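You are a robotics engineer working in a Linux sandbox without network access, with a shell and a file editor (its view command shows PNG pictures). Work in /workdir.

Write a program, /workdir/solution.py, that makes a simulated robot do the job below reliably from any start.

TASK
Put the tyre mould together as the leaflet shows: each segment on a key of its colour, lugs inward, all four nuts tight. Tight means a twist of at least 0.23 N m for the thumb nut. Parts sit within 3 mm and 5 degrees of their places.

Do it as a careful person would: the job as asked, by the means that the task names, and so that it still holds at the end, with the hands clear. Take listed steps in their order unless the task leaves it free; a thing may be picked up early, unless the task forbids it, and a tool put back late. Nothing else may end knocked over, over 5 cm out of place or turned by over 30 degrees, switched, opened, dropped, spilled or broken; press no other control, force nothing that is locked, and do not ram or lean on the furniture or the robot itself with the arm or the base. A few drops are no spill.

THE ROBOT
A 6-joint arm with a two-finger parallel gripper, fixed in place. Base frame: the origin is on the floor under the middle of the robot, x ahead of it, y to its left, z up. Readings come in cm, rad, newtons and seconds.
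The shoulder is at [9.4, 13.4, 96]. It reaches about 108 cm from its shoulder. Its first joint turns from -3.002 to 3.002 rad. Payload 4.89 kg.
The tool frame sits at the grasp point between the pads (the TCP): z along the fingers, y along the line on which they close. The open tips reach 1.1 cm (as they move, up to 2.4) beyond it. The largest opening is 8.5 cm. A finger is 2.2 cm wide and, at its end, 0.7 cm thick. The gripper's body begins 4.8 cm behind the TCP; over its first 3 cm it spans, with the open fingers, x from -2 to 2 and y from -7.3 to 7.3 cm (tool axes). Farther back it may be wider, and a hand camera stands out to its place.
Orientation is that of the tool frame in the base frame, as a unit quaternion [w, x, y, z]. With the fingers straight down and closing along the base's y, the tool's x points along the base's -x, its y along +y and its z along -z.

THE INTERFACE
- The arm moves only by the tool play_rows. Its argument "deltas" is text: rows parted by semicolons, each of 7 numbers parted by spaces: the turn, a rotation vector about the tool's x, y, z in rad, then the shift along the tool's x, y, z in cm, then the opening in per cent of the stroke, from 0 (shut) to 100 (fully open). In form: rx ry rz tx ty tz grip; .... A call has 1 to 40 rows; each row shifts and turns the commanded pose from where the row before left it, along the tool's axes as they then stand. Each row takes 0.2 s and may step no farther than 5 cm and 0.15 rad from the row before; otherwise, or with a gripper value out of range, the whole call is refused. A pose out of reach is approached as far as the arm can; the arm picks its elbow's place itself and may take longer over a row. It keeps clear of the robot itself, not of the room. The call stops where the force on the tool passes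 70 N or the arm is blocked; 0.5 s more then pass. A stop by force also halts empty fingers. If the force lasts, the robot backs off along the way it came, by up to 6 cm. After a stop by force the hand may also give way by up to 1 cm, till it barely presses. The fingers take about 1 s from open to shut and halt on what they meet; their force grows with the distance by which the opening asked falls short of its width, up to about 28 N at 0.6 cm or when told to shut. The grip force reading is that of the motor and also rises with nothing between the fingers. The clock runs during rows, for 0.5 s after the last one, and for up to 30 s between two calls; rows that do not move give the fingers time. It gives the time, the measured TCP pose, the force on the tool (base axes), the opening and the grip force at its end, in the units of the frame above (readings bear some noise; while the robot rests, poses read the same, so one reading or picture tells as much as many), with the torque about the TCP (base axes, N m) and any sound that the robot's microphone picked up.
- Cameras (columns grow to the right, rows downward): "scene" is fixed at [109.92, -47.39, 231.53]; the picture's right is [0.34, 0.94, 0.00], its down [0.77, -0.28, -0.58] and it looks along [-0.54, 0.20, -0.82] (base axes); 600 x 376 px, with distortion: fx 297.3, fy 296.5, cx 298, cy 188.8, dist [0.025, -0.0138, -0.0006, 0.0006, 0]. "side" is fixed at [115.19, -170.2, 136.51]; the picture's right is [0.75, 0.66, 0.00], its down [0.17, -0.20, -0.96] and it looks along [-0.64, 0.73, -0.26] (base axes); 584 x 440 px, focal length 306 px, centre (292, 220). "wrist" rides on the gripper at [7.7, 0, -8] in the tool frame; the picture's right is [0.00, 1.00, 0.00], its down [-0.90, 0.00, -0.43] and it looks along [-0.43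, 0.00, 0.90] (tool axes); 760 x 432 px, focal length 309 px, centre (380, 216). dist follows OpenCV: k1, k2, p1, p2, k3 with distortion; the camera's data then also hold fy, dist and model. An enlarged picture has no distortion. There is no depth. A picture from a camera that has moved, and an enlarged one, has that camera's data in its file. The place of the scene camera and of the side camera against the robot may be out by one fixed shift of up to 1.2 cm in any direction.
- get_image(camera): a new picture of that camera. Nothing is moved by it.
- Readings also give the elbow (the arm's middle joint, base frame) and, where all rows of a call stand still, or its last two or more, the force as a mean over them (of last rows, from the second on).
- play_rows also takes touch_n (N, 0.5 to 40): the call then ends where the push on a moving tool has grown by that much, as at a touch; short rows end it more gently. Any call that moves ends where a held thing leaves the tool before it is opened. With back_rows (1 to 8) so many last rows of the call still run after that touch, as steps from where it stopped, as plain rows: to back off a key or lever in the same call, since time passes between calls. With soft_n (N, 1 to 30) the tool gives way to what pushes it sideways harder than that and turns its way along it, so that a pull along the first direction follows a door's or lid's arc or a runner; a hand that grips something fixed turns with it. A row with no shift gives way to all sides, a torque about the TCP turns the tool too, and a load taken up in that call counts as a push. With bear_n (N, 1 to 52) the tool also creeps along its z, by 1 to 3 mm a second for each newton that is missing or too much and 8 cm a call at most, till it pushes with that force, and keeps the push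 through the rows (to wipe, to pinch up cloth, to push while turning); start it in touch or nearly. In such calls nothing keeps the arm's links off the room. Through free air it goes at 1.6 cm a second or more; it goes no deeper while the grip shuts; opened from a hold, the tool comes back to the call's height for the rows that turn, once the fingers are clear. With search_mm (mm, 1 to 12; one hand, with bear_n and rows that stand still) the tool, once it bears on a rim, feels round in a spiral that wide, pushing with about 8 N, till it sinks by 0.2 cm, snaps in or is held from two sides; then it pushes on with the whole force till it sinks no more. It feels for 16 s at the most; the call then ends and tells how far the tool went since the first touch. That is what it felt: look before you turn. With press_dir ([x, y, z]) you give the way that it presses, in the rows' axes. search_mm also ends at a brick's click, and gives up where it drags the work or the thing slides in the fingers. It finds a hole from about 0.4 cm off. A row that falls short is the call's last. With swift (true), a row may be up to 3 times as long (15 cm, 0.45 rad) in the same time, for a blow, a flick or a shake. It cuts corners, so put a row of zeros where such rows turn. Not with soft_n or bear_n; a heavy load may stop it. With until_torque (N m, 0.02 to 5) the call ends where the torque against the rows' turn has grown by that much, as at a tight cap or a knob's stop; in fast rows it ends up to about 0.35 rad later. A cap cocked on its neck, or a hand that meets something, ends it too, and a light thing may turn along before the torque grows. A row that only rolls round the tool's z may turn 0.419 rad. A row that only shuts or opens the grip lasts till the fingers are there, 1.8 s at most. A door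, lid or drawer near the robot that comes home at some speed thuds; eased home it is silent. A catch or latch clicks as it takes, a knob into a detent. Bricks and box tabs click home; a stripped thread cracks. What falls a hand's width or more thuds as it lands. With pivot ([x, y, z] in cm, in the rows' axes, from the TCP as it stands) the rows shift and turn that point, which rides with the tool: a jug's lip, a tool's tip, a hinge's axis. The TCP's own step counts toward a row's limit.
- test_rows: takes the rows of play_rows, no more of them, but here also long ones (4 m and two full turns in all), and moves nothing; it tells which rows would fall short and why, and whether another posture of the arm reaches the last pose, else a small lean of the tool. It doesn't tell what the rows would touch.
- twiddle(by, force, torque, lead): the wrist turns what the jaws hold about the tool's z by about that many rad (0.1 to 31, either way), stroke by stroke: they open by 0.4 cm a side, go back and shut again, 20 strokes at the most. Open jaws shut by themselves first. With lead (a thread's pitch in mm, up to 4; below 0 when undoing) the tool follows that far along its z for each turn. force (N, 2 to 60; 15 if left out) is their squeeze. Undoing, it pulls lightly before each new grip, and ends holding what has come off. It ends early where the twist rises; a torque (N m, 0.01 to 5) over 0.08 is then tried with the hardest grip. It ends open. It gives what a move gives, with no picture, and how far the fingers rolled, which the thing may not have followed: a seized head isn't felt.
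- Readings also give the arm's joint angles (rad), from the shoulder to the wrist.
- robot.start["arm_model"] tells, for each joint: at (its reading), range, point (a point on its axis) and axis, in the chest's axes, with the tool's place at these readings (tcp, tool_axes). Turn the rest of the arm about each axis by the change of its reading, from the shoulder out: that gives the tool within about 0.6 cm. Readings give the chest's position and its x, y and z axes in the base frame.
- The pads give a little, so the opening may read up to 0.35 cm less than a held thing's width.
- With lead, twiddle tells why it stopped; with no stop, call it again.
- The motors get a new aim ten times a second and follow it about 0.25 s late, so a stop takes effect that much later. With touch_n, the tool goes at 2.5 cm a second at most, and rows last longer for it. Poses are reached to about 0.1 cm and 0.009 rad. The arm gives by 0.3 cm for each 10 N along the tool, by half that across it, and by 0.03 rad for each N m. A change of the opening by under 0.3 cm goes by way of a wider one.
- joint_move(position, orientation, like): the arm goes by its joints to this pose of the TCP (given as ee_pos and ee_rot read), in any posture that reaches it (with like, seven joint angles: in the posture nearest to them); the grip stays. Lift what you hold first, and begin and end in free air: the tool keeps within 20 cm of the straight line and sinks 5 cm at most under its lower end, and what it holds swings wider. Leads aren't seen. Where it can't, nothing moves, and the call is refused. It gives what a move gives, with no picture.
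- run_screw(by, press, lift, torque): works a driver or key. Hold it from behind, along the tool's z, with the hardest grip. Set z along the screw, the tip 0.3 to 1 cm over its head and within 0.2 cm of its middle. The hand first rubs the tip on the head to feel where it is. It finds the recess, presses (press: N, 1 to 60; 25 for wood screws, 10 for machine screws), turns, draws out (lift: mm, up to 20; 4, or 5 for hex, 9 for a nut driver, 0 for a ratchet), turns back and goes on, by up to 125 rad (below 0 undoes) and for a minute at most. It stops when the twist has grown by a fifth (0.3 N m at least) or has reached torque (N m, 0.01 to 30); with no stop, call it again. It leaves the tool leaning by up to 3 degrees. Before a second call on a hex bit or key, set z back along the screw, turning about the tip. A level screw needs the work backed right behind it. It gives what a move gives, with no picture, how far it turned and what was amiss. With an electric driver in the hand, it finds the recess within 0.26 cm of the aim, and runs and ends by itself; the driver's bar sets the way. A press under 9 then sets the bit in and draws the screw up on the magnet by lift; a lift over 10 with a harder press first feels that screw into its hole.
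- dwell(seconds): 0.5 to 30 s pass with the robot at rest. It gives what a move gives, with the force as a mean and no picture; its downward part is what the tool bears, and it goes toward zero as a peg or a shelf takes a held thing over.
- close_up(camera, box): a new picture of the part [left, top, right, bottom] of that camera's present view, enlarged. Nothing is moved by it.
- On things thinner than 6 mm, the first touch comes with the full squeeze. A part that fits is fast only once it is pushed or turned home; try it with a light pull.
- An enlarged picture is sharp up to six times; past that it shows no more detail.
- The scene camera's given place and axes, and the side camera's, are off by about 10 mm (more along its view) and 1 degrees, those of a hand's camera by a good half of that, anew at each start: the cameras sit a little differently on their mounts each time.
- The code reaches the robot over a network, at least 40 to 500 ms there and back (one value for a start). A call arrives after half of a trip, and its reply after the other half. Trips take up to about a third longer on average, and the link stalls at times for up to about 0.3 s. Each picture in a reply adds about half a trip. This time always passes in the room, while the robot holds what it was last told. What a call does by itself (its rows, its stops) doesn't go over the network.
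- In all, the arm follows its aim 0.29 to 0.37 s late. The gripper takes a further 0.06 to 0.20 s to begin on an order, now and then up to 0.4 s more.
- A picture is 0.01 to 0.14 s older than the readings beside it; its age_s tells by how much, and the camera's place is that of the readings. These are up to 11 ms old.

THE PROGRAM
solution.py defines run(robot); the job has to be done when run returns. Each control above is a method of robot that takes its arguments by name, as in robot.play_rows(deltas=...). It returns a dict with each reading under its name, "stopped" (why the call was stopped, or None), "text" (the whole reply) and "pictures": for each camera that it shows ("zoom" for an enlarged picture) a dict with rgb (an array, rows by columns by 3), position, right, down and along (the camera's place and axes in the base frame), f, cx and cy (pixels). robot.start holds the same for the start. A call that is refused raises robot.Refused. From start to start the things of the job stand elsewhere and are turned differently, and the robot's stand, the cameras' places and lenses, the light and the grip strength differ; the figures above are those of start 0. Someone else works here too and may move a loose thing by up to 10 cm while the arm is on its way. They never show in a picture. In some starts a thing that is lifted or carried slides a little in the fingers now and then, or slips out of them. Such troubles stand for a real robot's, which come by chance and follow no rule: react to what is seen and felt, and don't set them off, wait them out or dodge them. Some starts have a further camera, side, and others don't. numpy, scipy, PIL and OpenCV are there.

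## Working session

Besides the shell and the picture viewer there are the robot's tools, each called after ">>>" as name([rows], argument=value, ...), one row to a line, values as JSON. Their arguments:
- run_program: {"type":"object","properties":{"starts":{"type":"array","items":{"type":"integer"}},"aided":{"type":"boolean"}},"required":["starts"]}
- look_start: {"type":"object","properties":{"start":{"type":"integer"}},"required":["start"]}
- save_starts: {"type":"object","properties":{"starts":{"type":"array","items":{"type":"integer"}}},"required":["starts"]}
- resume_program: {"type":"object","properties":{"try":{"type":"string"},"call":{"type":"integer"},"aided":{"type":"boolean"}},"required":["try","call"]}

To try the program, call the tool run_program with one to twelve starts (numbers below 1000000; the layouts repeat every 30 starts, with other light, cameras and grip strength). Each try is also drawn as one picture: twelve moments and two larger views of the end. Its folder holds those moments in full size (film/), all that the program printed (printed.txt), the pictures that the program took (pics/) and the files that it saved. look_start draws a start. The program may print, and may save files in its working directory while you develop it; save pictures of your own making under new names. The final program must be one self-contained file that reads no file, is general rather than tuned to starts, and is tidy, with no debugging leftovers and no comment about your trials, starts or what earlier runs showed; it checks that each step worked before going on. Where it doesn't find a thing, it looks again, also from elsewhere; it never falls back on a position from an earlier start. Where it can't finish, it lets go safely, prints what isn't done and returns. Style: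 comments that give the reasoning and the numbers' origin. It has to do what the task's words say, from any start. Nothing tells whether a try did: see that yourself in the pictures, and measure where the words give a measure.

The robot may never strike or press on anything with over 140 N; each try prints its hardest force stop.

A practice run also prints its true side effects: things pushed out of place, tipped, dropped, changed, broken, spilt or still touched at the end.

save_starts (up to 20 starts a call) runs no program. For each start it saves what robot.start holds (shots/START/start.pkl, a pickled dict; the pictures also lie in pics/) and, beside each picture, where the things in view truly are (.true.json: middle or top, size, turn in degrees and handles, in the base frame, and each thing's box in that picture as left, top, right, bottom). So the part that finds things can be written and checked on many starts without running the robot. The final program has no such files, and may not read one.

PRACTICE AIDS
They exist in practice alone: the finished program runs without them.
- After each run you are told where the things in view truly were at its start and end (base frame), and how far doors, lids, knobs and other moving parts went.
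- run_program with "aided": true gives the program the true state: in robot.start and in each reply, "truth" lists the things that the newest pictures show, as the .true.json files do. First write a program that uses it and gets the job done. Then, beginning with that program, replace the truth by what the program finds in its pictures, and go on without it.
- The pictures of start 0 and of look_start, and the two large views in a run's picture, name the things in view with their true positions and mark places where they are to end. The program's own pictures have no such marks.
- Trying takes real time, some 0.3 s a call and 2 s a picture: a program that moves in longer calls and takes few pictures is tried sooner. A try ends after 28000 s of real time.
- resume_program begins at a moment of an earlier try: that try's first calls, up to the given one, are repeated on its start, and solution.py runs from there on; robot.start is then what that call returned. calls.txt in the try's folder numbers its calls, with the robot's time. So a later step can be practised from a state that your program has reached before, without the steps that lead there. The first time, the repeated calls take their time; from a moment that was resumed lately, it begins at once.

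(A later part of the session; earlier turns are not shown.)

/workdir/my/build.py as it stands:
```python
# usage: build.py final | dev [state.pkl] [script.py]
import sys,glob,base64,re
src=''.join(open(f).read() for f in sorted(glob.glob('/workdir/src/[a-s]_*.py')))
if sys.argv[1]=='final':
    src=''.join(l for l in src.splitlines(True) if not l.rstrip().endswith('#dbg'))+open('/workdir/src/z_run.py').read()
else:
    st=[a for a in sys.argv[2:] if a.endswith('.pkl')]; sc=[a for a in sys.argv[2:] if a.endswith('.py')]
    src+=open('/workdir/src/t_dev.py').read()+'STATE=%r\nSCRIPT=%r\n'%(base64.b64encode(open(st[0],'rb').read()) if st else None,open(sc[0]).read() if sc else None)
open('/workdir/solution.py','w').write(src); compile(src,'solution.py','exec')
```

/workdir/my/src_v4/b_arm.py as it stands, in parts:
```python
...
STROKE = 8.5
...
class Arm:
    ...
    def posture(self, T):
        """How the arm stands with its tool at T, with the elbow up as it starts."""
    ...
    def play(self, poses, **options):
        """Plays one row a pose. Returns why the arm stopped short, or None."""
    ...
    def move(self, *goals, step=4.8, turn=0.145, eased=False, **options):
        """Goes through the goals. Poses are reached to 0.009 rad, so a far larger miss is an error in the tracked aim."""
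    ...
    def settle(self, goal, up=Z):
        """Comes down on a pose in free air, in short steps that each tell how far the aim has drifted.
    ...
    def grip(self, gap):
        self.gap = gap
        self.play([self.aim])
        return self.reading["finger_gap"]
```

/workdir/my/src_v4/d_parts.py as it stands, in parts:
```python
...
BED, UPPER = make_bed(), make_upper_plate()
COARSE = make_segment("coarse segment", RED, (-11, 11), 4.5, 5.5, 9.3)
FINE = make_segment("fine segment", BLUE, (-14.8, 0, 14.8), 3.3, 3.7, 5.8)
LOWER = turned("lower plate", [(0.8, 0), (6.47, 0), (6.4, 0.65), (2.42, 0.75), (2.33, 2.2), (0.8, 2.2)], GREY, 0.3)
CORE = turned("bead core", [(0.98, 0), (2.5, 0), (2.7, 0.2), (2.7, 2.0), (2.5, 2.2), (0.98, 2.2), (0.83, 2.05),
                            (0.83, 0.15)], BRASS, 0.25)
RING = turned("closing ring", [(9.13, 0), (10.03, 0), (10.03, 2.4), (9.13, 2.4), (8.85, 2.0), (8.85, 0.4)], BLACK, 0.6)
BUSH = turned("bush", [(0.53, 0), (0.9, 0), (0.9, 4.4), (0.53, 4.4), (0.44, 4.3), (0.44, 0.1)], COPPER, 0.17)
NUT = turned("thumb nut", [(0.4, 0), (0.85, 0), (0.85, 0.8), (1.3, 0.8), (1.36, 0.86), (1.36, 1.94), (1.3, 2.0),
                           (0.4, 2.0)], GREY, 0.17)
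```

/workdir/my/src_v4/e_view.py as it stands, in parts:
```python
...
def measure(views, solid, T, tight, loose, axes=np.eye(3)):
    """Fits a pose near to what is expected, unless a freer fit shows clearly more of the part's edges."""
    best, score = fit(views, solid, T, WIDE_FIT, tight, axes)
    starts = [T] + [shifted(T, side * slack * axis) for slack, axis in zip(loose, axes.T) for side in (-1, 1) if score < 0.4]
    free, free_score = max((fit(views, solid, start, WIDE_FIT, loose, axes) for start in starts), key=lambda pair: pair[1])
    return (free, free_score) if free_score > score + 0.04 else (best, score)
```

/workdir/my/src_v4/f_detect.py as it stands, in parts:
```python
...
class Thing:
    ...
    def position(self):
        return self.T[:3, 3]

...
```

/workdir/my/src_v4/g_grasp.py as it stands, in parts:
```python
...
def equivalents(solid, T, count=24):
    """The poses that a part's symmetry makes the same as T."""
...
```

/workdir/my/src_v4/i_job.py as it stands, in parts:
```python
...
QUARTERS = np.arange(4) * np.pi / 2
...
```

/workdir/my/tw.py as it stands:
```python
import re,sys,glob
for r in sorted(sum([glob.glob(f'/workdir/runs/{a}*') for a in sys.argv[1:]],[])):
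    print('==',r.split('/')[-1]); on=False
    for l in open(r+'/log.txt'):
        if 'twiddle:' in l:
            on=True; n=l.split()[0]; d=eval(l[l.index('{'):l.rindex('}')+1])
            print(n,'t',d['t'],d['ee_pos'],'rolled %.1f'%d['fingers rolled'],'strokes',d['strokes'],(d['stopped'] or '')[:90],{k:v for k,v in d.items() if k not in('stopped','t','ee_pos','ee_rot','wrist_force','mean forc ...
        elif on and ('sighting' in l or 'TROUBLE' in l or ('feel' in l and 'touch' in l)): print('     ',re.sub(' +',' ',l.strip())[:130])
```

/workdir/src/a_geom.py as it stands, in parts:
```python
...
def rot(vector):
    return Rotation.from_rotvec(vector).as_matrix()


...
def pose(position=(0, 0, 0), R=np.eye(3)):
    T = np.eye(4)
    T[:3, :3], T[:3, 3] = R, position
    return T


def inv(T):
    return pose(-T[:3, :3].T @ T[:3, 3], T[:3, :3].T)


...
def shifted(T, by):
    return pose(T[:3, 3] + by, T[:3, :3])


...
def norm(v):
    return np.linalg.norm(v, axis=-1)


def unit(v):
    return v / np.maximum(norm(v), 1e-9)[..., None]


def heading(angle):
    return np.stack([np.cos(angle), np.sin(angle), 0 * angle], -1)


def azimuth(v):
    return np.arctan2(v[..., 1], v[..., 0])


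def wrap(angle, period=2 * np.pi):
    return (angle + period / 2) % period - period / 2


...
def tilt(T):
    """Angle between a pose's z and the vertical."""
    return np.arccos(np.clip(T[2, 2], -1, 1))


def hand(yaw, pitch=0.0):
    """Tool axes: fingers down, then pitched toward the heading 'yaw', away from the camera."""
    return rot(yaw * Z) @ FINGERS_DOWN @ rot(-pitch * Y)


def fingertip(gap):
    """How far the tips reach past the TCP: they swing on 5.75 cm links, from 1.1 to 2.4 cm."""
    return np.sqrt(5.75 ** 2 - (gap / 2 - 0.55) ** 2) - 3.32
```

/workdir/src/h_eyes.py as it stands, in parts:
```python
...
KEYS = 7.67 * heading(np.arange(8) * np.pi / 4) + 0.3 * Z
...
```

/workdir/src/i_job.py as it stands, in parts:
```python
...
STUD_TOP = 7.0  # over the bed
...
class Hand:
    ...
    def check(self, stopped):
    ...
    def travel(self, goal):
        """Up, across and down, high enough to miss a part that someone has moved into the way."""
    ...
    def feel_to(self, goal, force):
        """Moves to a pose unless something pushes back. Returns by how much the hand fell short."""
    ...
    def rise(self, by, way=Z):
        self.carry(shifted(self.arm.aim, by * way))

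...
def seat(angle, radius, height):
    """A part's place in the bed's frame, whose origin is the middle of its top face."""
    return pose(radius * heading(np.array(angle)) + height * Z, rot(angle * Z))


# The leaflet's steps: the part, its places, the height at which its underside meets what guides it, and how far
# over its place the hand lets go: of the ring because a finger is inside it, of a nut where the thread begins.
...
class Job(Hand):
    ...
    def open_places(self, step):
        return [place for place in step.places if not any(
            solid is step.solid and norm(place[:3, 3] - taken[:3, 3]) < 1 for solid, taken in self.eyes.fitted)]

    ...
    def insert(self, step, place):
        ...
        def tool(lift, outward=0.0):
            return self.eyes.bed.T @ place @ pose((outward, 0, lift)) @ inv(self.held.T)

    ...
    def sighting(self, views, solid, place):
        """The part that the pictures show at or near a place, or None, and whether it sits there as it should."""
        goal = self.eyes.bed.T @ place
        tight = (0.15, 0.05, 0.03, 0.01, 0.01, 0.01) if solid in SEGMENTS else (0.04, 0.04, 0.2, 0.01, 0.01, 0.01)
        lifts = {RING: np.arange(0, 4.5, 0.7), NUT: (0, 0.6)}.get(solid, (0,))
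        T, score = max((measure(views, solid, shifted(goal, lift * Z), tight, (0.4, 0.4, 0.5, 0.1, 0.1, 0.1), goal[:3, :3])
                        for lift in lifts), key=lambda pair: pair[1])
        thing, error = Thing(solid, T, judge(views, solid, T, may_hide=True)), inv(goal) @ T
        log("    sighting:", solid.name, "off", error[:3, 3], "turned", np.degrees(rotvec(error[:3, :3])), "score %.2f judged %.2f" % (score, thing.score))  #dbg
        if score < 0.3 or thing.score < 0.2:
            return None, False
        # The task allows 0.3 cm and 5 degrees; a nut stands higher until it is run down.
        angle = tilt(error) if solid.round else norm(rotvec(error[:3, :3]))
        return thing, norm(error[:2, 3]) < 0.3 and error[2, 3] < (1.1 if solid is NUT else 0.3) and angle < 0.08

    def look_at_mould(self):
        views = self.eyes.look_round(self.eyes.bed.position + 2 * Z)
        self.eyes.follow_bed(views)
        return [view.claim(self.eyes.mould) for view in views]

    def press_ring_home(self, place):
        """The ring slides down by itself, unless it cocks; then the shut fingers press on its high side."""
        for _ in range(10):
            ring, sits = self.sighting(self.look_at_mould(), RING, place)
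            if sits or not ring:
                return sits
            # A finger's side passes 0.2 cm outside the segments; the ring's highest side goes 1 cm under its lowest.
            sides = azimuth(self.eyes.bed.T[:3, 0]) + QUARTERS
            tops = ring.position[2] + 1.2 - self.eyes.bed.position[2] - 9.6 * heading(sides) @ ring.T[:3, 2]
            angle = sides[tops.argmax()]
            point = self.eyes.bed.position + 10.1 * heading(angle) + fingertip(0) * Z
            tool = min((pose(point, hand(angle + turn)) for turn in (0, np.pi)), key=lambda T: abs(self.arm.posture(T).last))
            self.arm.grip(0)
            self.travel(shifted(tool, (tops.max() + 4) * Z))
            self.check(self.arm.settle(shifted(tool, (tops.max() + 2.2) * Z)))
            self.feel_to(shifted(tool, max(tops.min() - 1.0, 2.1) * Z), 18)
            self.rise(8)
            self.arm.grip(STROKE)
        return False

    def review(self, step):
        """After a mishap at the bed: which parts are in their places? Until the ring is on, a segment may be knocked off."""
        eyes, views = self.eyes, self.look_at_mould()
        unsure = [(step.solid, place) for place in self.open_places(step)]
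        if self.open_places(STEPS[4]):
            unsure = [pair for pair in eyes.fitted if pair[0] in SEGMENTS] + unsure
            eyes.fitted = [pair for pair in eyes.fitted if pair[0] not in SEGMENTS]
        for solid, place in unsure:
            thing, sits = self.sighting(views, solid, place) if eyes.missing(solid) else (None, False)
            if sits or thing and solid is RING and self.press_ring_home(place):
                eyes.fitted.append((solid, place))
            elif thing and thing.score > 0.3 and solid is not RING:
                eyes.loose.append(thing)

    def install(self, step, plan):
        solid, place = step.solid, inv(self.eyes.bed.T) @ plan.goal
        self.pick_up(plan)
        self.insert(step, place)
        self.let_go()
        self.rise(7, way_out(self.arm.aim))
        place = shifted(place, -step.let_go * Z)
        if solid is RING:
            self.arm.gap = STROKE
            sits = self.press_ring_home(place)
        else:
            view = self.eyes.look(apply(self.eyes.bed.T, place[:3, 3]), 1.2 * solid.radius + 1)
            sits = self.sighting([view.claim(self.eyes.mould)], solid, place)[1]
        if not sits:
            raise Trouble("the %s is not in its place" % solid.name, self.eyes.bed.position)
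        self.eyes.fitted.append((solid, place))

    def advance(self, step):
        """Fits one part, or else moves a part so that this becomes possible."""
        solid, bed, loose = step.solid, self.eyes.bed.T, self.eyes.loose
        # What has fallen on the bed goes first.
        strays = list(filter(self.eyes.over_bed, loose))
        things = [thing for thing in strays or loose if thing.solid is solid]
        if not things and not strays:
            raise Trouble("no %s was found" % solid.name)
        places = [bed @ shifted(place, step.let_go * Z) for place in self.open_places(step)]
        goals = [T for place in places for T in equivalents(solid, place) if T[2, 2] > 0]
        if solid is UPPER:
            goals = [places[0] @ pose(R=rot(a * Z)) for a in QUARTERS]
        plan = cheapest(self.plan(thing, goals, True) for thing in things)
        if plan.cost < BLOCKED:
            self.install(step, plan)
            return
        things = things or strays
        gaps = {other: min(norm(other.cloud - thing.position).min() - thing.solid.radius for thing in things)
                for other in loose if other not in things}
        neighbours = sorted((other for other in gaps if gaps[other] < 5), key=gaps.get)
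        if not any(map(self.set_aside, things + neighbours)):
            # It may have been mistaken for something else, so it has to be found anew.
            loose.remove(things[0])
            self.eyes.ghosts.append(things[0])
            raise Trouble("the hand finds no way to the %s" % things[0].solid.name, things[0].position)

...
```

```bash
cd /workdir; python3 - <<'E'
def sub(f,a,b):
    s=open(f).read(); assert s.count(a)==1,(f,a,s.count(a)); open(f,'w').write(s.replace(a,b))
J='src/i_job.py'
s=open(J).read()
a=s.index("# The leaflet's steps:"); b=s.index("PITCH = ")
s=s[:a]+'''# The ring is let go on top of the segments, because a finger is inside it. Its free side begins to fall first, so that
# starts higher, by 0.043 rad, and the held side starts 0.15 cm outward, clear of the segments' chamfer.
RING_RELEASE = pose((0.15, 0, 4.65), rot(0.043 * Y))
# The leaflet's steps: the part, its places, the height at which its underside meets what guides it, and the pose,
# against its place, in which the hand lets go of it: of a nut where the thread begins.
Step = namedtuple("Step", "solid places entry release", defaults=[pose()])
STEPS = (Step(LOWER, [seat(0, 0, 1.1)], 4.0),
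         Step(COARSE, [seat(a, 7.55, 2.2) for a in QUARTERS], 0.7),
         Step(FINE, [seat(a + np.pi / 4, 7.55, 2.2) for a in QUARTERS], 4.4),
         Step(CORE, [seat(0, 0, 3.3)], 4.0),
         Step(RING, [seat(0, 0, 1.2)], 4.8, RING_RELEASE),
         Step(BUSH, [seat(a + np.pi / 4, 11.4, 2.2) for a in QUARTERS], STUD_TOP),
         Step(UPPER, [seat(0, 0, 5.7)], STUD_TOP),
         Step(NUT, [seat(a + np.pi / 4, 11.4, 6.0) for a in QUARTERS], STUD_TOP, pose(0.8 * Z)))
# Poses against its place from which a part is looked for: a nut may not be run down yet, and the ring may hang on
# the segments, level, or cocked with one side on the bed.
GUESSES = {NUT: [pose(), pose(0.6 * Z)],
           RING: [pose(lift * Z) for lift in np.arange(0, 4.5, 0.7)]
           + [pose(11 * angle * Z, rot(angle * axis)) for angle in (0.11, 0.19) for axis in unit(KEYS * (1, 1, 0))]}
'''+s[b:]
a=s.index("    def press_ring_home("); b=s.index("    def review(")
s=s[:a]+'''    def upright_hand(self, tip, gap, yaw):
        """Fingers down with their tips at a point, turned whichever way round suits the wrist better."""
        return min((pose(tip + fingertip(gap) * Z, hand(yaw + turn)) for turn in (0, np.pi)),
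                   key=lambda T: abs(self.arm.posture(T).last))

    def between_studs(self, angle, leeway):
        """The nearest heading from the bed's middle that is within 'leeway' of a red key's."""
        off = wrap(angle - azimuth(self.eyes.bed.T[:3, 0]), np.pi / 2)
        return angle - off + np.clip(off, -leeway, leeway)

    def press_ring(self, ring):
        """Presses the ring's high side with the shut fingers, whose flank passes 0.2 cm outside the segments."""
        bed, angle = self.eyes.bed.position, self.between_studs(azimuth(-ring.T[:3, 2]), 0.45)
        tool = self.upright_hand(bed + 10.1 * heading(angle), 0, angle)
        middle, slope = ring.position[2] + 1.2 - bed[2], 9.6 * tilt(ring.T)
        self.arm.grip(0)
        self.travel(shifted(tool, (middle + slope + 4) * Z))
        self.check(self.arm.settle(shifted(tool, (middle + slope + 1.5) * Z)))
        self.feel_to(shifted(tool, max(middle - slope - 0.7, 2.1) * Z), 18)

    def unwedge_ring(self, ring):
        """Pinches the ring's low side to the segment behind it and lifts both by 2 cm, which lets the high side fall."""
        bed, angle = self.eyes.bed.position, self.between_studs(azimuth(ring.T[:3, 2]), 0.2)
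        # From the lugs to the ring's outside is 4.3 cm; the inner finger passes the core and stays over the lower plate.
        tips = max(ring.position[2] - bed[2] - 10 * tilt(ring.T) - 0.4, 1.2)
        tool = self.upright_hand(bed + 8.15 * heading(angle) + tips * Z, 4.3, angle + np.pi / 2)
        self.arm.gap = 5.6
        self.travel(shifted(tool, 5 * Z))
        self.check(self.arm.settle(shifted(tool, 3.5 * Z)))
        if self.feel_to(tool, 6) < 0.5:
            self.arm.grip(0)
            self.check(self.arm.move(shifted(tool, 2 * Z), step=0.2))
            self.feel_to(shifted(tool, -0.3 * Z), 10)
            self.arm.grip(5.2)

    def seat_ring(self, place):
        """The ring slides home by itself unless it cocks. Past 6.5 degrees it wedges, and pressing would only add to that."""
        for _ in range(8):
            self.arm.gap = STROKE
            ring, sits = self.sighting(self.look_at_mould(), RING, place)
            if sits or not ring:
                return sits
            (self.unwedge_ring if tilt(ring.T) > 0.115 else self.press_ring)(ring)
            self.rise(8)
        return False

'''+s[b:]
open(J,'w').write(s)
sub(J,'''        lifts = {RING: np.arange(0, 4.5, 0.7), NUT: (0, 0.6)}.get(solid, (0,))
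        T, score = max((measure(views, solid, shifted(goal, lift * Z), tight, (0.4, 0.4, 0.5, 0.1, 0.1, 0.1), goal[:3, :3])
                        for lift in lifts), key=lambda pair: pair[1])''','''        T, score = max((measure(views, solid, goal @ guess, tight, (0.4, 0.4, 0.5, 0.1, 0.1, 0.1), goal[:3, :3])
                        for guess in GUESSES.get(solid, [pose()])), key=lambda pair: pair[1])''')
sub(J,"self.eyes.bed.T @ place @ pose((outward, 0, lift)) @ inv(self.held.T)","shifted(self.eyes.bed.T @ place @ pose(outward * X), lift * Z) @ inv(self.held.T)")
sub(J,"solid is RING and self.press_ring_home(place):","solid is RING and self.seat_ring(place):")
sub(J,'''        place = shifted(place, -step.let_go * Z)
        if solid is RING:
            self.arm.gap = STROKE
            sits = self.press_ring_home(place)
''','''        place = place @ inv(step.release)
        if solid is RING:
            sits = self.seat_ring(place)
''')
sub(J,'''        places = [bed @ shifted(place, step.let_go * Z) for place in self.open_places(step)]
        goals = [T for place in places for T in equivalents(solid, place) if T[2, 2] > 0]
''','''        places = [bed @ place for place in self.open_places(step)]
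        goals = [T @ step.release for place in places for T in equivalents(solid, place) if T[2, 2] > 0]
''')
E
cat > my/s_x.py <<'E'
arm = job.arm; arm.reading = robot.r.start; arm.aim = arm.pose; arm.gap = 0
job.eyes.loose = [t for t in job.eyes.loose if t.solid is not RING]
arm.grip(1.98); job.rise(7); print(job.seat_ring(STEPS[4].places[0])); print(open("log.txt").read())
E
python3 my/build.py dev runs/021_start0/state442.pkl my/s_x.py; ls runs/021_start10 | grep state6
```

```text
state613.pkl
state636.pkl
state650.pkl
state669.pkl
state683.pkl
state697.pkl
```

>>> resume_program(try="021_start0", call=460)

```text
start 0: the program ran to its end; ended at 664 s after 32 calls; force stops 0; side effects: none; picture: runs/037_start0/film.png
truly, at the start (base frame, cm): keyed bed middle [60.1, 38.9, 78.4], turned -45.0 degrees; lower sidewall plate middle [88.4, 18.7, 75.9], turned -45.0 degrees; bead core middle [49.9, 63.1, 75.9], turned 132.0 degrees; closing ring middle [88.4, 18.7, 76.0], turned -45.0 degrees; upper sidewall plate middle [41.0, 74.9, 76.6], turned 42.0 degrees; coarse tread segment middle [18.2, 70.1, 76.2], turned 3.0 degrees; fine tread segment middle [68.8, 12.5, 77.0], turned 74.0 degrees; coarse tread segment middle [41.2, 51.0, 77.0], turned -27.0 degrees; fine tread segment middle [82.6, 4.9, 77.0], turned -45.0 degrees; coarse tread segment middle [21.6, 50.7, 76.7], turned -174.0 degrees; fine tread segment middle [81.6, -6.0, 76.7], turned 139.0 degrees; coarse tread segment middle [29.8, 43.4, 76.8], turned -136.0 degrees; fine tread segment middle [96.2, 6.3, 76.2], turned -123.0 degrees; distance bush middle [58.5, 59.0, 77.0], turned -98.0 degrees; distance bush middle [58.1, 67.2, 76.2], turned 114.0 degrees;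 distance bush middle [28.5, 64.7, 77.0], turned -7.0 degrees
truly, at the end (base frame, cm): keyed bed middle [60.1, 38.9, 78.4], turned -45.0 degrees; lower sidewall plate middle [60.1, 38.9, 76.9], turned -30.0 degrees; bead core middle [60.1, 38.9, 79.1], turned 81.0 degrees; closing ring middle [60.2, 38.9, 77.0], turned -27.0 degrees; upper sidewall plate middle [41.0, 74.9, 76.6], turned 42.0 degrees; coarse tread segment middle [65.2, 44.0, 78.0], turned -45.0 degrees; fine tread segment middle [53.0, 38.9, 78.0], turned 90.0 degrees; coarse tread segment middle [55.1, 44.0, 78.0], turned 45.0 degrees; fine tread segment middle [67.3, 38.9, 78.0], turned -90.0 degrees; coarse tread segment middle [55.0, 33.8, 78.0], turned 135.0 degrees; fine tread segment middle [60.1, 31.7, 78.0], turned 180.0 degrees; coarse tread segment middle [65.3, 33.7, 78.0], turned -136.0 degrees; fine tread segment middle [60.1, 46.0, 78.0], turned 0.0 degrees; distance bush middle [58.5, 59.0, 77.0], turned -98.0 degrees; distance bush middle [58.1, 67.2, 76.2], turned 114.0 degrees; distance bush middle [28.5, 64.7, 77.0], turned -7.0 degrees
True
#453     bed: moved [ 0.   -0.02 -0.01] -0.0 deg score 0.31 for 0.30
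#453     sighting: closing ring off [-0.04  0.18  2.18] turned [-10.66  -3.28   3.33] score 0.71 judged 0.60
#460     feel: short 0.16 [ 0.03  0.03 -0.16] F [-0.2 -0.2  1.1] 
#463     feel: short 0.53 [ 0.   -0.03 -0.53] F [-1.4  0.1  0. ] touch
#474     bed: moved [ 0.   -0.02 -0.02] 0.0 deg score 0.39 for 0.40
#474     sighting: closing ring off [-0.07  0.08  0.04] turned [ 0.3  -0.14  0.02] score 0.76 judged 0.57

real 47 cpu 13 robot 664 MB 339
```

```bash
cd /workdir; cat > my/s_x.py <<'E'
arm = job.arm; arm.reading = robot.r.start; arm.aim = arm.pose; bed = job.eyes.bed.T
print("tip over bed", arm.pose[2, 3] - fingertip(2.7) - bed[2, 3], "last", arm.posture(arm.pose).last, (inv(bed) @ arm.pose)[:3, 3])
def roll(step, n, tag):
    out = []; y0 = azimuth(arm.pose[:3, 0])
    for k in range(n):
        arm.play([arm.aim @ pose(R=rot(step * Z))]); r = arm.reading
        out.append("%.2f:%.2f" % (-wrap(azimuth(arm.pose[:3, 0]) - y0), r["ft_torque"][2]))
    print(tag, "gap", r["finger_gap"], "grip", r["gripper_force"], "F", r["wrist_force"], "\n  ", " ".join(out))
def hold(n=8):
    v = [robot.dwell(seconds=0.5)["ft_torque"][2] for _ in range(n)]; print("   hold", np.array(v), "mean %.3f" % np.mean(v))
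arm.gap = 4.2; hold(10)
arm.move(arm.aim @ pose(R=rot(-(arm.posture(arm.aim).last + 2.0) * Z)))
arm.grip(0); hold(4); roll(0.02, 14, "first"); hold(); roll(0.12, 16, "on"); hold()
arm.grip(4.0); arm.grip(0); roll(-0.02, 16, "undo"); roll(0.02, 30, "redo"); hold()
print(robot.dwell(seconds=1)["text"])
E
python3 my/build.py dev runs/021_start10/state636.pkl my/s_x.py
```

```text
(no output)
```

>>> resume_program(try="021_start10", call=646)

```text
start 10: the program ran to its end; ended at 1350 s after 119 calls; force stops 0; side effects: tm nut is still touched; picture: runs/038_start10/film.png
truly, at the start (base frame, cm): keyed bed middle [46.0, 31.8, 78.4], turned -45.0 degrees; lower sidewall plate middle [74.2, 11.6, 75.9], turned -45.0 degrees; bead core middle [19.1, 32.5, 75.6], turned 134.0 degrees; closing ring middle [74.2, 11.6, 76.0], turned -45.0 degrees; upper sidewall plate middle [29.0, 69.4, 76.4], turned 99.0 degrees; coarse tread segment middle [8.3, 58.6, 76.9], turned -58.0 degrees; fine tread segment middle [39.0, 12.0, 76.2], turned -14.0 degrees; coarse tread segment middle [17.7, 52.1, 77.0], turned -180.0 degrees; fine tread segment middle [68.4, -2.2, 77.0], turned -45.0 degrees; coarse tread segment middle [5.9, 49.2, 77.0], turned -54.0 degrees; fine tread segment middle [67.7, -15.3, 76.2], turned -36.0 degrees; coarse tread segment middle [16.0, 40.5, 77.0], turned 45.0 degrees; fine tread segment middle [74.3, -9.0, 76.2], turned -26.0 degrees; distance bush middle [63.6, 33.6, 76.2], turned -87.0 degrees; distance bush middle [32.4, 48.6, 77.0], turned -166.0 degrees; distance bush middle [30.2, 25.1, 76.2], turned 41.0 degrees
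truly, at the end (base frame, cm): keyed bed middle [46.0, 31.8, 78.4], turned -45.0 degrees; lower sidewall plate middle [46.0, 31.8, 76.9], turned -44.0 degrees; bead core middle [46.0, 31.8, 79.1], turned 119.0 degrees; closing ring middle [45.9, 31.9, 77.0], turned -16.0 degrees; upper sidewall plate middle [46.0, 31.9, 81.5], turned 45.0 degrees; coarse tread segment middle [51.1, 26.7, 78.0], turned -135.0 degrees; fine tread segment middle [46.0, 24.7, 78.0], turned -180.0 degrees; coarse tread segment middle [40.9, 26.7, 78.0], turned 135.0 degrees; fine tread segment middle [53.2, 31.8, 78.0], turned -90.0 degrees; coarse tread segment middle [51.1, 36.9, 78.0], turned -45.0 degrees; fine tread segment middle [38.8, 31.8, 78.0], turned 90.0 degrees; coarse tread segment middle [40.9, 36.9, 78.0], turned 45.0 degrees; fine tread segment middle [46.0, 39.0, 78.0], turned 0.0 degrees; distance bush middle [57.3, 31.8, 78.0], turned -98.0 degrees; distance bush middle [45.9, 20.4, 78.0], turned -83.0 degrees; thumb nut middle [46.0, 20.4, 81.8], turned -61.0 degrees
tip over bed 5.859244866731899 last 1.9958228483039366 [8.09 8.02 8.23]
   hold [-0.03 -0.03 -0.01 -0.02  0.    0.   -0.03  0.   -0.05  0.  ] mean -0.017
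   hold [0.   0.01 0.03 0.01] mean 0.013
first gap 2.72 grip 22.3 F [0.2, 0.5, -0.7] 
   0.01:0.18 0.03:0.12 0.06:0.14 0.07:0.14 0.10:0.10 0.11:0.12 0.14:0.11 0.16:0.11 0.18:0.11 0.20:0.05 0.22:0.05 0.24:0.03 0.26:-0.04 0.28:0.07
   hold [ 0.02  0.04  0.01 -0.03 -0.02 -0.03 -0.09 -0.05] mean -0.019
on gap 2.79 grip 22.7 F [0.7, 0.1, -0.2] 
   0.12:0.20 0.23:0.19 0.36:0.10 0.49:-0.04 0.59:0.24 0.72:0.23 0.84:0.14 0.96:0.14 1.08:0.09 1.20:0.23 1.32:0.18 1.44:0.11 1.56:0.02 1.67:0.26 1.80:0.20 1.92:0.15
   hold [-0.04  0.04 -0.01  0.09  0.   -0.07 -0.07 -0.02] mean -0.010
undo gap 2.69 grip 23.0 F [-2.6, 0.7, -0.1] 
   -0.01:-0.16 -0.04:-0.13 -0.06:-0.13 -0.08:-0.13 -0.10:-0.12 -0.12:-0.12 -0.14:-0.08 -0.16:-0.12 -0.17:-0.07 -0.20:-0.04 -0.22:-0.03 -0.24:0.01 -0.26:-0.01 -0.28:-0.03 -0.29:-0.12 -0.32:-0.14
redo gap 2.69 grip 23.2 F [-0.1, -0.4, 0.1] 
   0.01:0.18 0.03:0.29 0.05:0.26 0.07:0.27 0.09:0.25 0.11:0.31 0.13:0.21 0.15:0.27 0.17:0.26 0.19:0.19 0.21:0.22 0.23:0.20 0.25:0.17 0.27:0.11 0.29:0.15 0.32:0.12 0.33:0.14 0.35:0.13 0.38:0.12 0.39:0.11 0.41:0.08 0.44:0.09 0.45:0.07 0.48:0.02 0.50:0.00 0.52:0.05 0.53:0.08 0.55:0.20 0.57:0.22 0.59:0.27
   hold [0.24 0.08 0.13 0.09 0.06 0.07 0.11 0.09] mean 0.109
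t: 1350.3
ee_pos: [45.96, 20.41, 84.11]
ee_rot: [-0.005, 0.156, 0.988, 0.002]
wrist_force: [1.3, -0.2, 0.6]
mean force: [-0.49, -0.21, 0.28]
ft_torque: [-0.08, -0.05, 0.1]
finger_gap: 2.69
gripper_force: 22.7
joint angles: [0.166, 0.168, 0.0, 2.255, 2.414, 1.564, 0.478]
elbow: [13.19, 1.88, 138.05]
chest position: [0.0, 0.0, 96.0]
chest axes: [[1.0, 0.0, 0.0], [0.0, 1.0, 0.0], [0.0, 0.0, 1.0]]
real 276 cpu 3 robot 1338 MB 339
```

```bash
cd /workdir; python3 my/tw.py 021_start7 021_start8 021_start12 | grep -v sighting | cut -c1-90 | awk '/==/{print;n=0;next}{printf "%s/%s%s  ", $8,$10,($11?"!":"")} /rose/{printf "| "}'; echo; cat > my/s_x.py <<'E'
arm = job.arm; arm.reading = robot.r.start; arm.aim = arm.pose; bed = job.eyes.bed.T
def nut():
    t = robot.get_image(camera="wrist").get("truth"); n = [x for x in t if "nut" in x["name"] and norm(np.array(x["centre"][:2]) - arm.pose[:2, 3]) < 1]
    return n and (n[0]["yaw"], n[0]["centre"][2])
def roll(step, n, limit=None):
    y0 = arm.reading["joint angles"][-1]; poses = [arm.aim @ pose(R=rot(step * (k + 1) * Z)) for k in range(n)]
    s = arm.play(poses, **({"until_torque": limit} if limit else {})); r = arm.reading
    print("roll %.2f x %d limit %s: went %.2f" % (step, n, limit, r["joint angles"][-1] - y0), "T %.2f" % r["ft_torque"][2], "gap", r["finger_gap"], "nut", nut(), (s or "")[:70])
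arm.gap = 4.2; print(nut())
roll(-0.1, 30, 0.03); roll(-0.03, 30, 0.02)
arm.grip(0); roll(-0.05, 20); roll(-0.05, 10)
for limit in (0.05, 0.1, 0.15, 0.2, 0.24, 0.27, 0.3, 0.33):
    arm.grip(3.6); arm.grip(0); roll(0.03, 25, limit)
arm.grip(3.6); print(nut()); robot.dwell(seconds=5); print(nut())
E
python3 my/build.py dev runs/021_start10/state636.pkl my/s_x.py
```

```text
== 021_start12
18.5/7  15.7/6  3.5/4!  | 18.3/7  15.7/6  4.0/4!  | 18.3/7  15.7/6  3.5/4!  | 18.3/7  15.7/6  3.5/4!  | 0.3/2!  | 0.0/2!  | 0.3/2!  | 0.4/2!  | == 021_start7
18.3/7  15.7/6  3.9/4!  | 18.2/7  15.9/6  3.9/4!  | 18.5/7  15.7/6  3.9/4!  | 18.3/7  15.7/6  3.9/4!  | 0.0/2!  | 0.4/2!  | 0.1/2!  | 0.0/2!  | == 021_start8
18.3/7  15.7/6  3.9/4!  | 18.3/7  15.7/6  3.9/4!  | 18.3/7  15.7/6  3.9/4!  | 18.3/7  15.7/6  3.9/4!  | 0.5/2!  | 0.1/2!  | 0.3/2!  | 0.0/2!  | 
```

>>> resume_program(try="021_start10", call=646, aided=true)

```text
start 10: the program ran to its end; ended at 1293 s after 46 calls; force stops 0; side effects: none; picture: runs/039_start10/film.png
truly, at the start (base frame, cm): keyed bed middle [46.0, 31.8, 78.4], turned -45.0 degrees; lower sidewall plate middle [74.2, 11.6, 75.9], turned -45.0 degrees; bead core middle [19.1, 32.5, 75.6], turned 134.0 degrees; closing ring middle [74.2, 11.6, 76.0], turned -45.0 degrees; upper sidewall plate middle [29.0, 69.4, 76.4], turned 99.0 degrees; coarse tread segment middle [8.3, 58.6, 76.9], turned -58.0 degrees; fine tread segment middle [39.0, 12.0, 76.2], turned -14.0 degrees; coarse tread segment middle [17.7, 52.1, 77.0], turned -180.0 degrees; fine tread segment middle [68.4, -2.2, 77.0], turned -45.0 degrees; coarse tread segment middle [5.9, 49.2, 77.0], turned -54.0 degrees; fine tread segment middle [67.7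, -15.3, 76.2], turned -36.0 degrees; coarse tread segment middle [16.0, 40.5, 77.0], turned 45.0 degrees; fine tread segment middle [74.3, -9.0, 76.2], turned -26.0 degrees; distance bush middle [63.6, 33.6, 76.2], turned -87.0 degrees; distance bush middle [32.4, 48.6, 77.0], turned -166.0 degrees; distance bush middle [30.2, 25.1, 76.2], turned 41.0 degrees
truly, at the end (base frame, cm): keyed bed middle [46.0, 31.8, 78.4], turned -45.0 degrees; closing ring middle [45.9, 31.9, 77.0], turned -16.0 degrees; upper sidewall plate middle [46.0, 31.9, 81.5], turned 45.0 degrees; coarse tread segment middle [51.1, 26.7, 78.0], turned -135.0 degrees; fine tread segment middle [46.0, 24.7, 78.0], turned -180.0 degrees; fine tread segment middle [53.2, 31.8, 78.0], turned -90.0 degrees; distance bush middle [57.3, 31.8, 78.0], turned -98.0 degrees; distance bush middle [45.9, 20.4, 78.0], turned -83.0 degrees; thumb nut middle [46.0, 20.4, 81.8], turned -57.0 degrees; thumb nut middle [57.4, 31.8, 82.6], turned 91.0 degrees; thumb nut middle [46.0, 43.2, 82.6], turned 168.0 degrees; closing ring board middle [66.5, 10.6, 74.8], turned -45.0 degrees; leaflet middle [70.6, 49.9, 87.3], turned -47.0 degrees; top plate board middle [24.7, 52.2, 75.0], turned -45.0 degrees
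(-58.0, 81.8)
roll -0.10 x 30 limit 0.03: went -3.00 T 0.01 gap 4.24 nut (-58.0, 81.8) 
roll -0.03 x 30 limit 0.02: went -0.90 T -0.02 gap 4.24 nut (-58.0, 81.8) 
roll -0.05 x 20 limit None: went -0.99 T -0.01 gap 2.73 nut (-22.0, 81.8) 
roll -0.05 x 10 limit None: went -0.17 T 0.02 gap 2.73 nut (-10.0, 81.8) 
roll 0.03 x 25 limit 0.05: went 0.25 T -0.03 gap 2.71 nut (-23.0, 81.8) stopped in row 10: the torque grew by the amount asked; the commanded 
roll 0.03 x 25 limit 0.1: went 0.23 T -0.01 gap 2.71 nut (-36.0, 81.8) stopped in row 9: the torque grew by the amount asked; the commanded p
roll 0.03 x 25 limit 0.15: went 0.23 T -0.12 gap 2.72 nut (-48.0, 81.8) stopped in row 9: the torque grew by the amount asked; the commanded p
roll 0.03 x 25 limit 0.2: went 0.04 T -0.11 gap 2.69 nut (-50.0, 81.8) stopped in row 3: the torque grew by the amount asked; the commanded p
roll 0.03 x 25 limit 0.24: went 0.04 T -0.13 gap 2.73 nut (-52.0, 81.8) stopped in row 3: the torque grew by the amount asked; the commanded p
roll 0.03 x 25 limit 0.27: went 0.06 T -0.08 gap 2.74 nut (-55.0, 81.8) stopped in row 3: the torque grew by the amount asked; the commanded p
roll 0.03 x 25 limit 0.3: went 0.01 T -0.02 gap 2.7 nut (-55.0, 81.8) stopped in row 3: the torque grew by the amount asked; the commanded p
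roll 0.03 x 25 limit 0.33: went 0.74 T 0.14 gap 2.82 nut (-57.0, 81.8) 
(-57.0, 81.8)
(-57.0, 81.8)
real 125 cpu 2 robot 1286 MB 339
```

```bash
cd /workdir; ls; ls src my; wc -l src/*; cat my/build.py
```

```text
my
pics
runs
shots
solution.py
src
start0
my:
a.png
b.png
build.py
c.png
cal.pkl
cal0.py
cal1.py
det0.png
det28.png
det29.png
dev.py
ext.py
lib0.py
loose28.pkl
loose29.pkl
m.py
maps.pkl
meas.py
meas2.py
mk.sh
mont.py
o28.txt
o29.txt
probe.pkl
rect.py
s_jam.tpl
s_notight.py
s_rel.py
s_rel.tpl
s_ring.py
s_test.py
s_track.py
s_x.py
src_v1
src_v2
src_v3
src_v4
sum.py
t1.py
t10.py
t11.py
t12.py
t13.py
t14.py
t15.py
t16.py
t17.py
t18.py
t19.py
t2.py
t20.py
t21.py
t22.py
t23.py
t24.py
t25.py
t26.py
t27.py
t3.py
t4.py
t5.py
t6.py
t7.py
t8.py
t9.py
tw.py
up.pkl
wr0.png
wr1.png
wr2.png

src:
a_geom.py
b_arm.py
c_solid.py
d_parts.py
e_view.py
f_detect.py
g_grasp.py
h_eyes.py
i_job.py
t_collect.py
t_dev.py
z_run.py
    89 src/a_geom.py
   142 src/b_arm.py
   145 src/c_solid.py
    65 src/d_parts.py
   202 src/e_view.py
   179 src/f_detect.py
   119 src/g_grasp.py
   354 src/h_eyes.py
   509 src/i_job.py
    36 src/t_collect.py
    51 src/t_dev.py
     6 src/z_run.py
  1897 total
# usage: build.py final | dev [state.pkl] [script.py]
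import sys,glob,base64,re
src=''.join(open(f).read() for f in sorted(glob.glob('/workdir/src/[a-s]_*.py')))
if sys.argv[1]=='final':
    src=''.join(l for l in src.splitlines(True) if not l.rstrip().endswith('#dbg'))+open('/workdir/src/z_run.py').read()
else:
    st=[a for a in sys.argv[2:] if a.endswith('.pkl')]; sc=[a for a in sys.argv[2:] if a.endswith('.py')]
    src+=open('/workdir/src/t_dev.py').read()+'STATE=%r\nSCRIPT=%r\n'%(base64.b64encode(open(st[0],'rb').read()) if st else None,open(sc[0]).read() if sc else None)
open('/workdir/solution.py','w').write(src); compile(src,'solution.py','exec')
```

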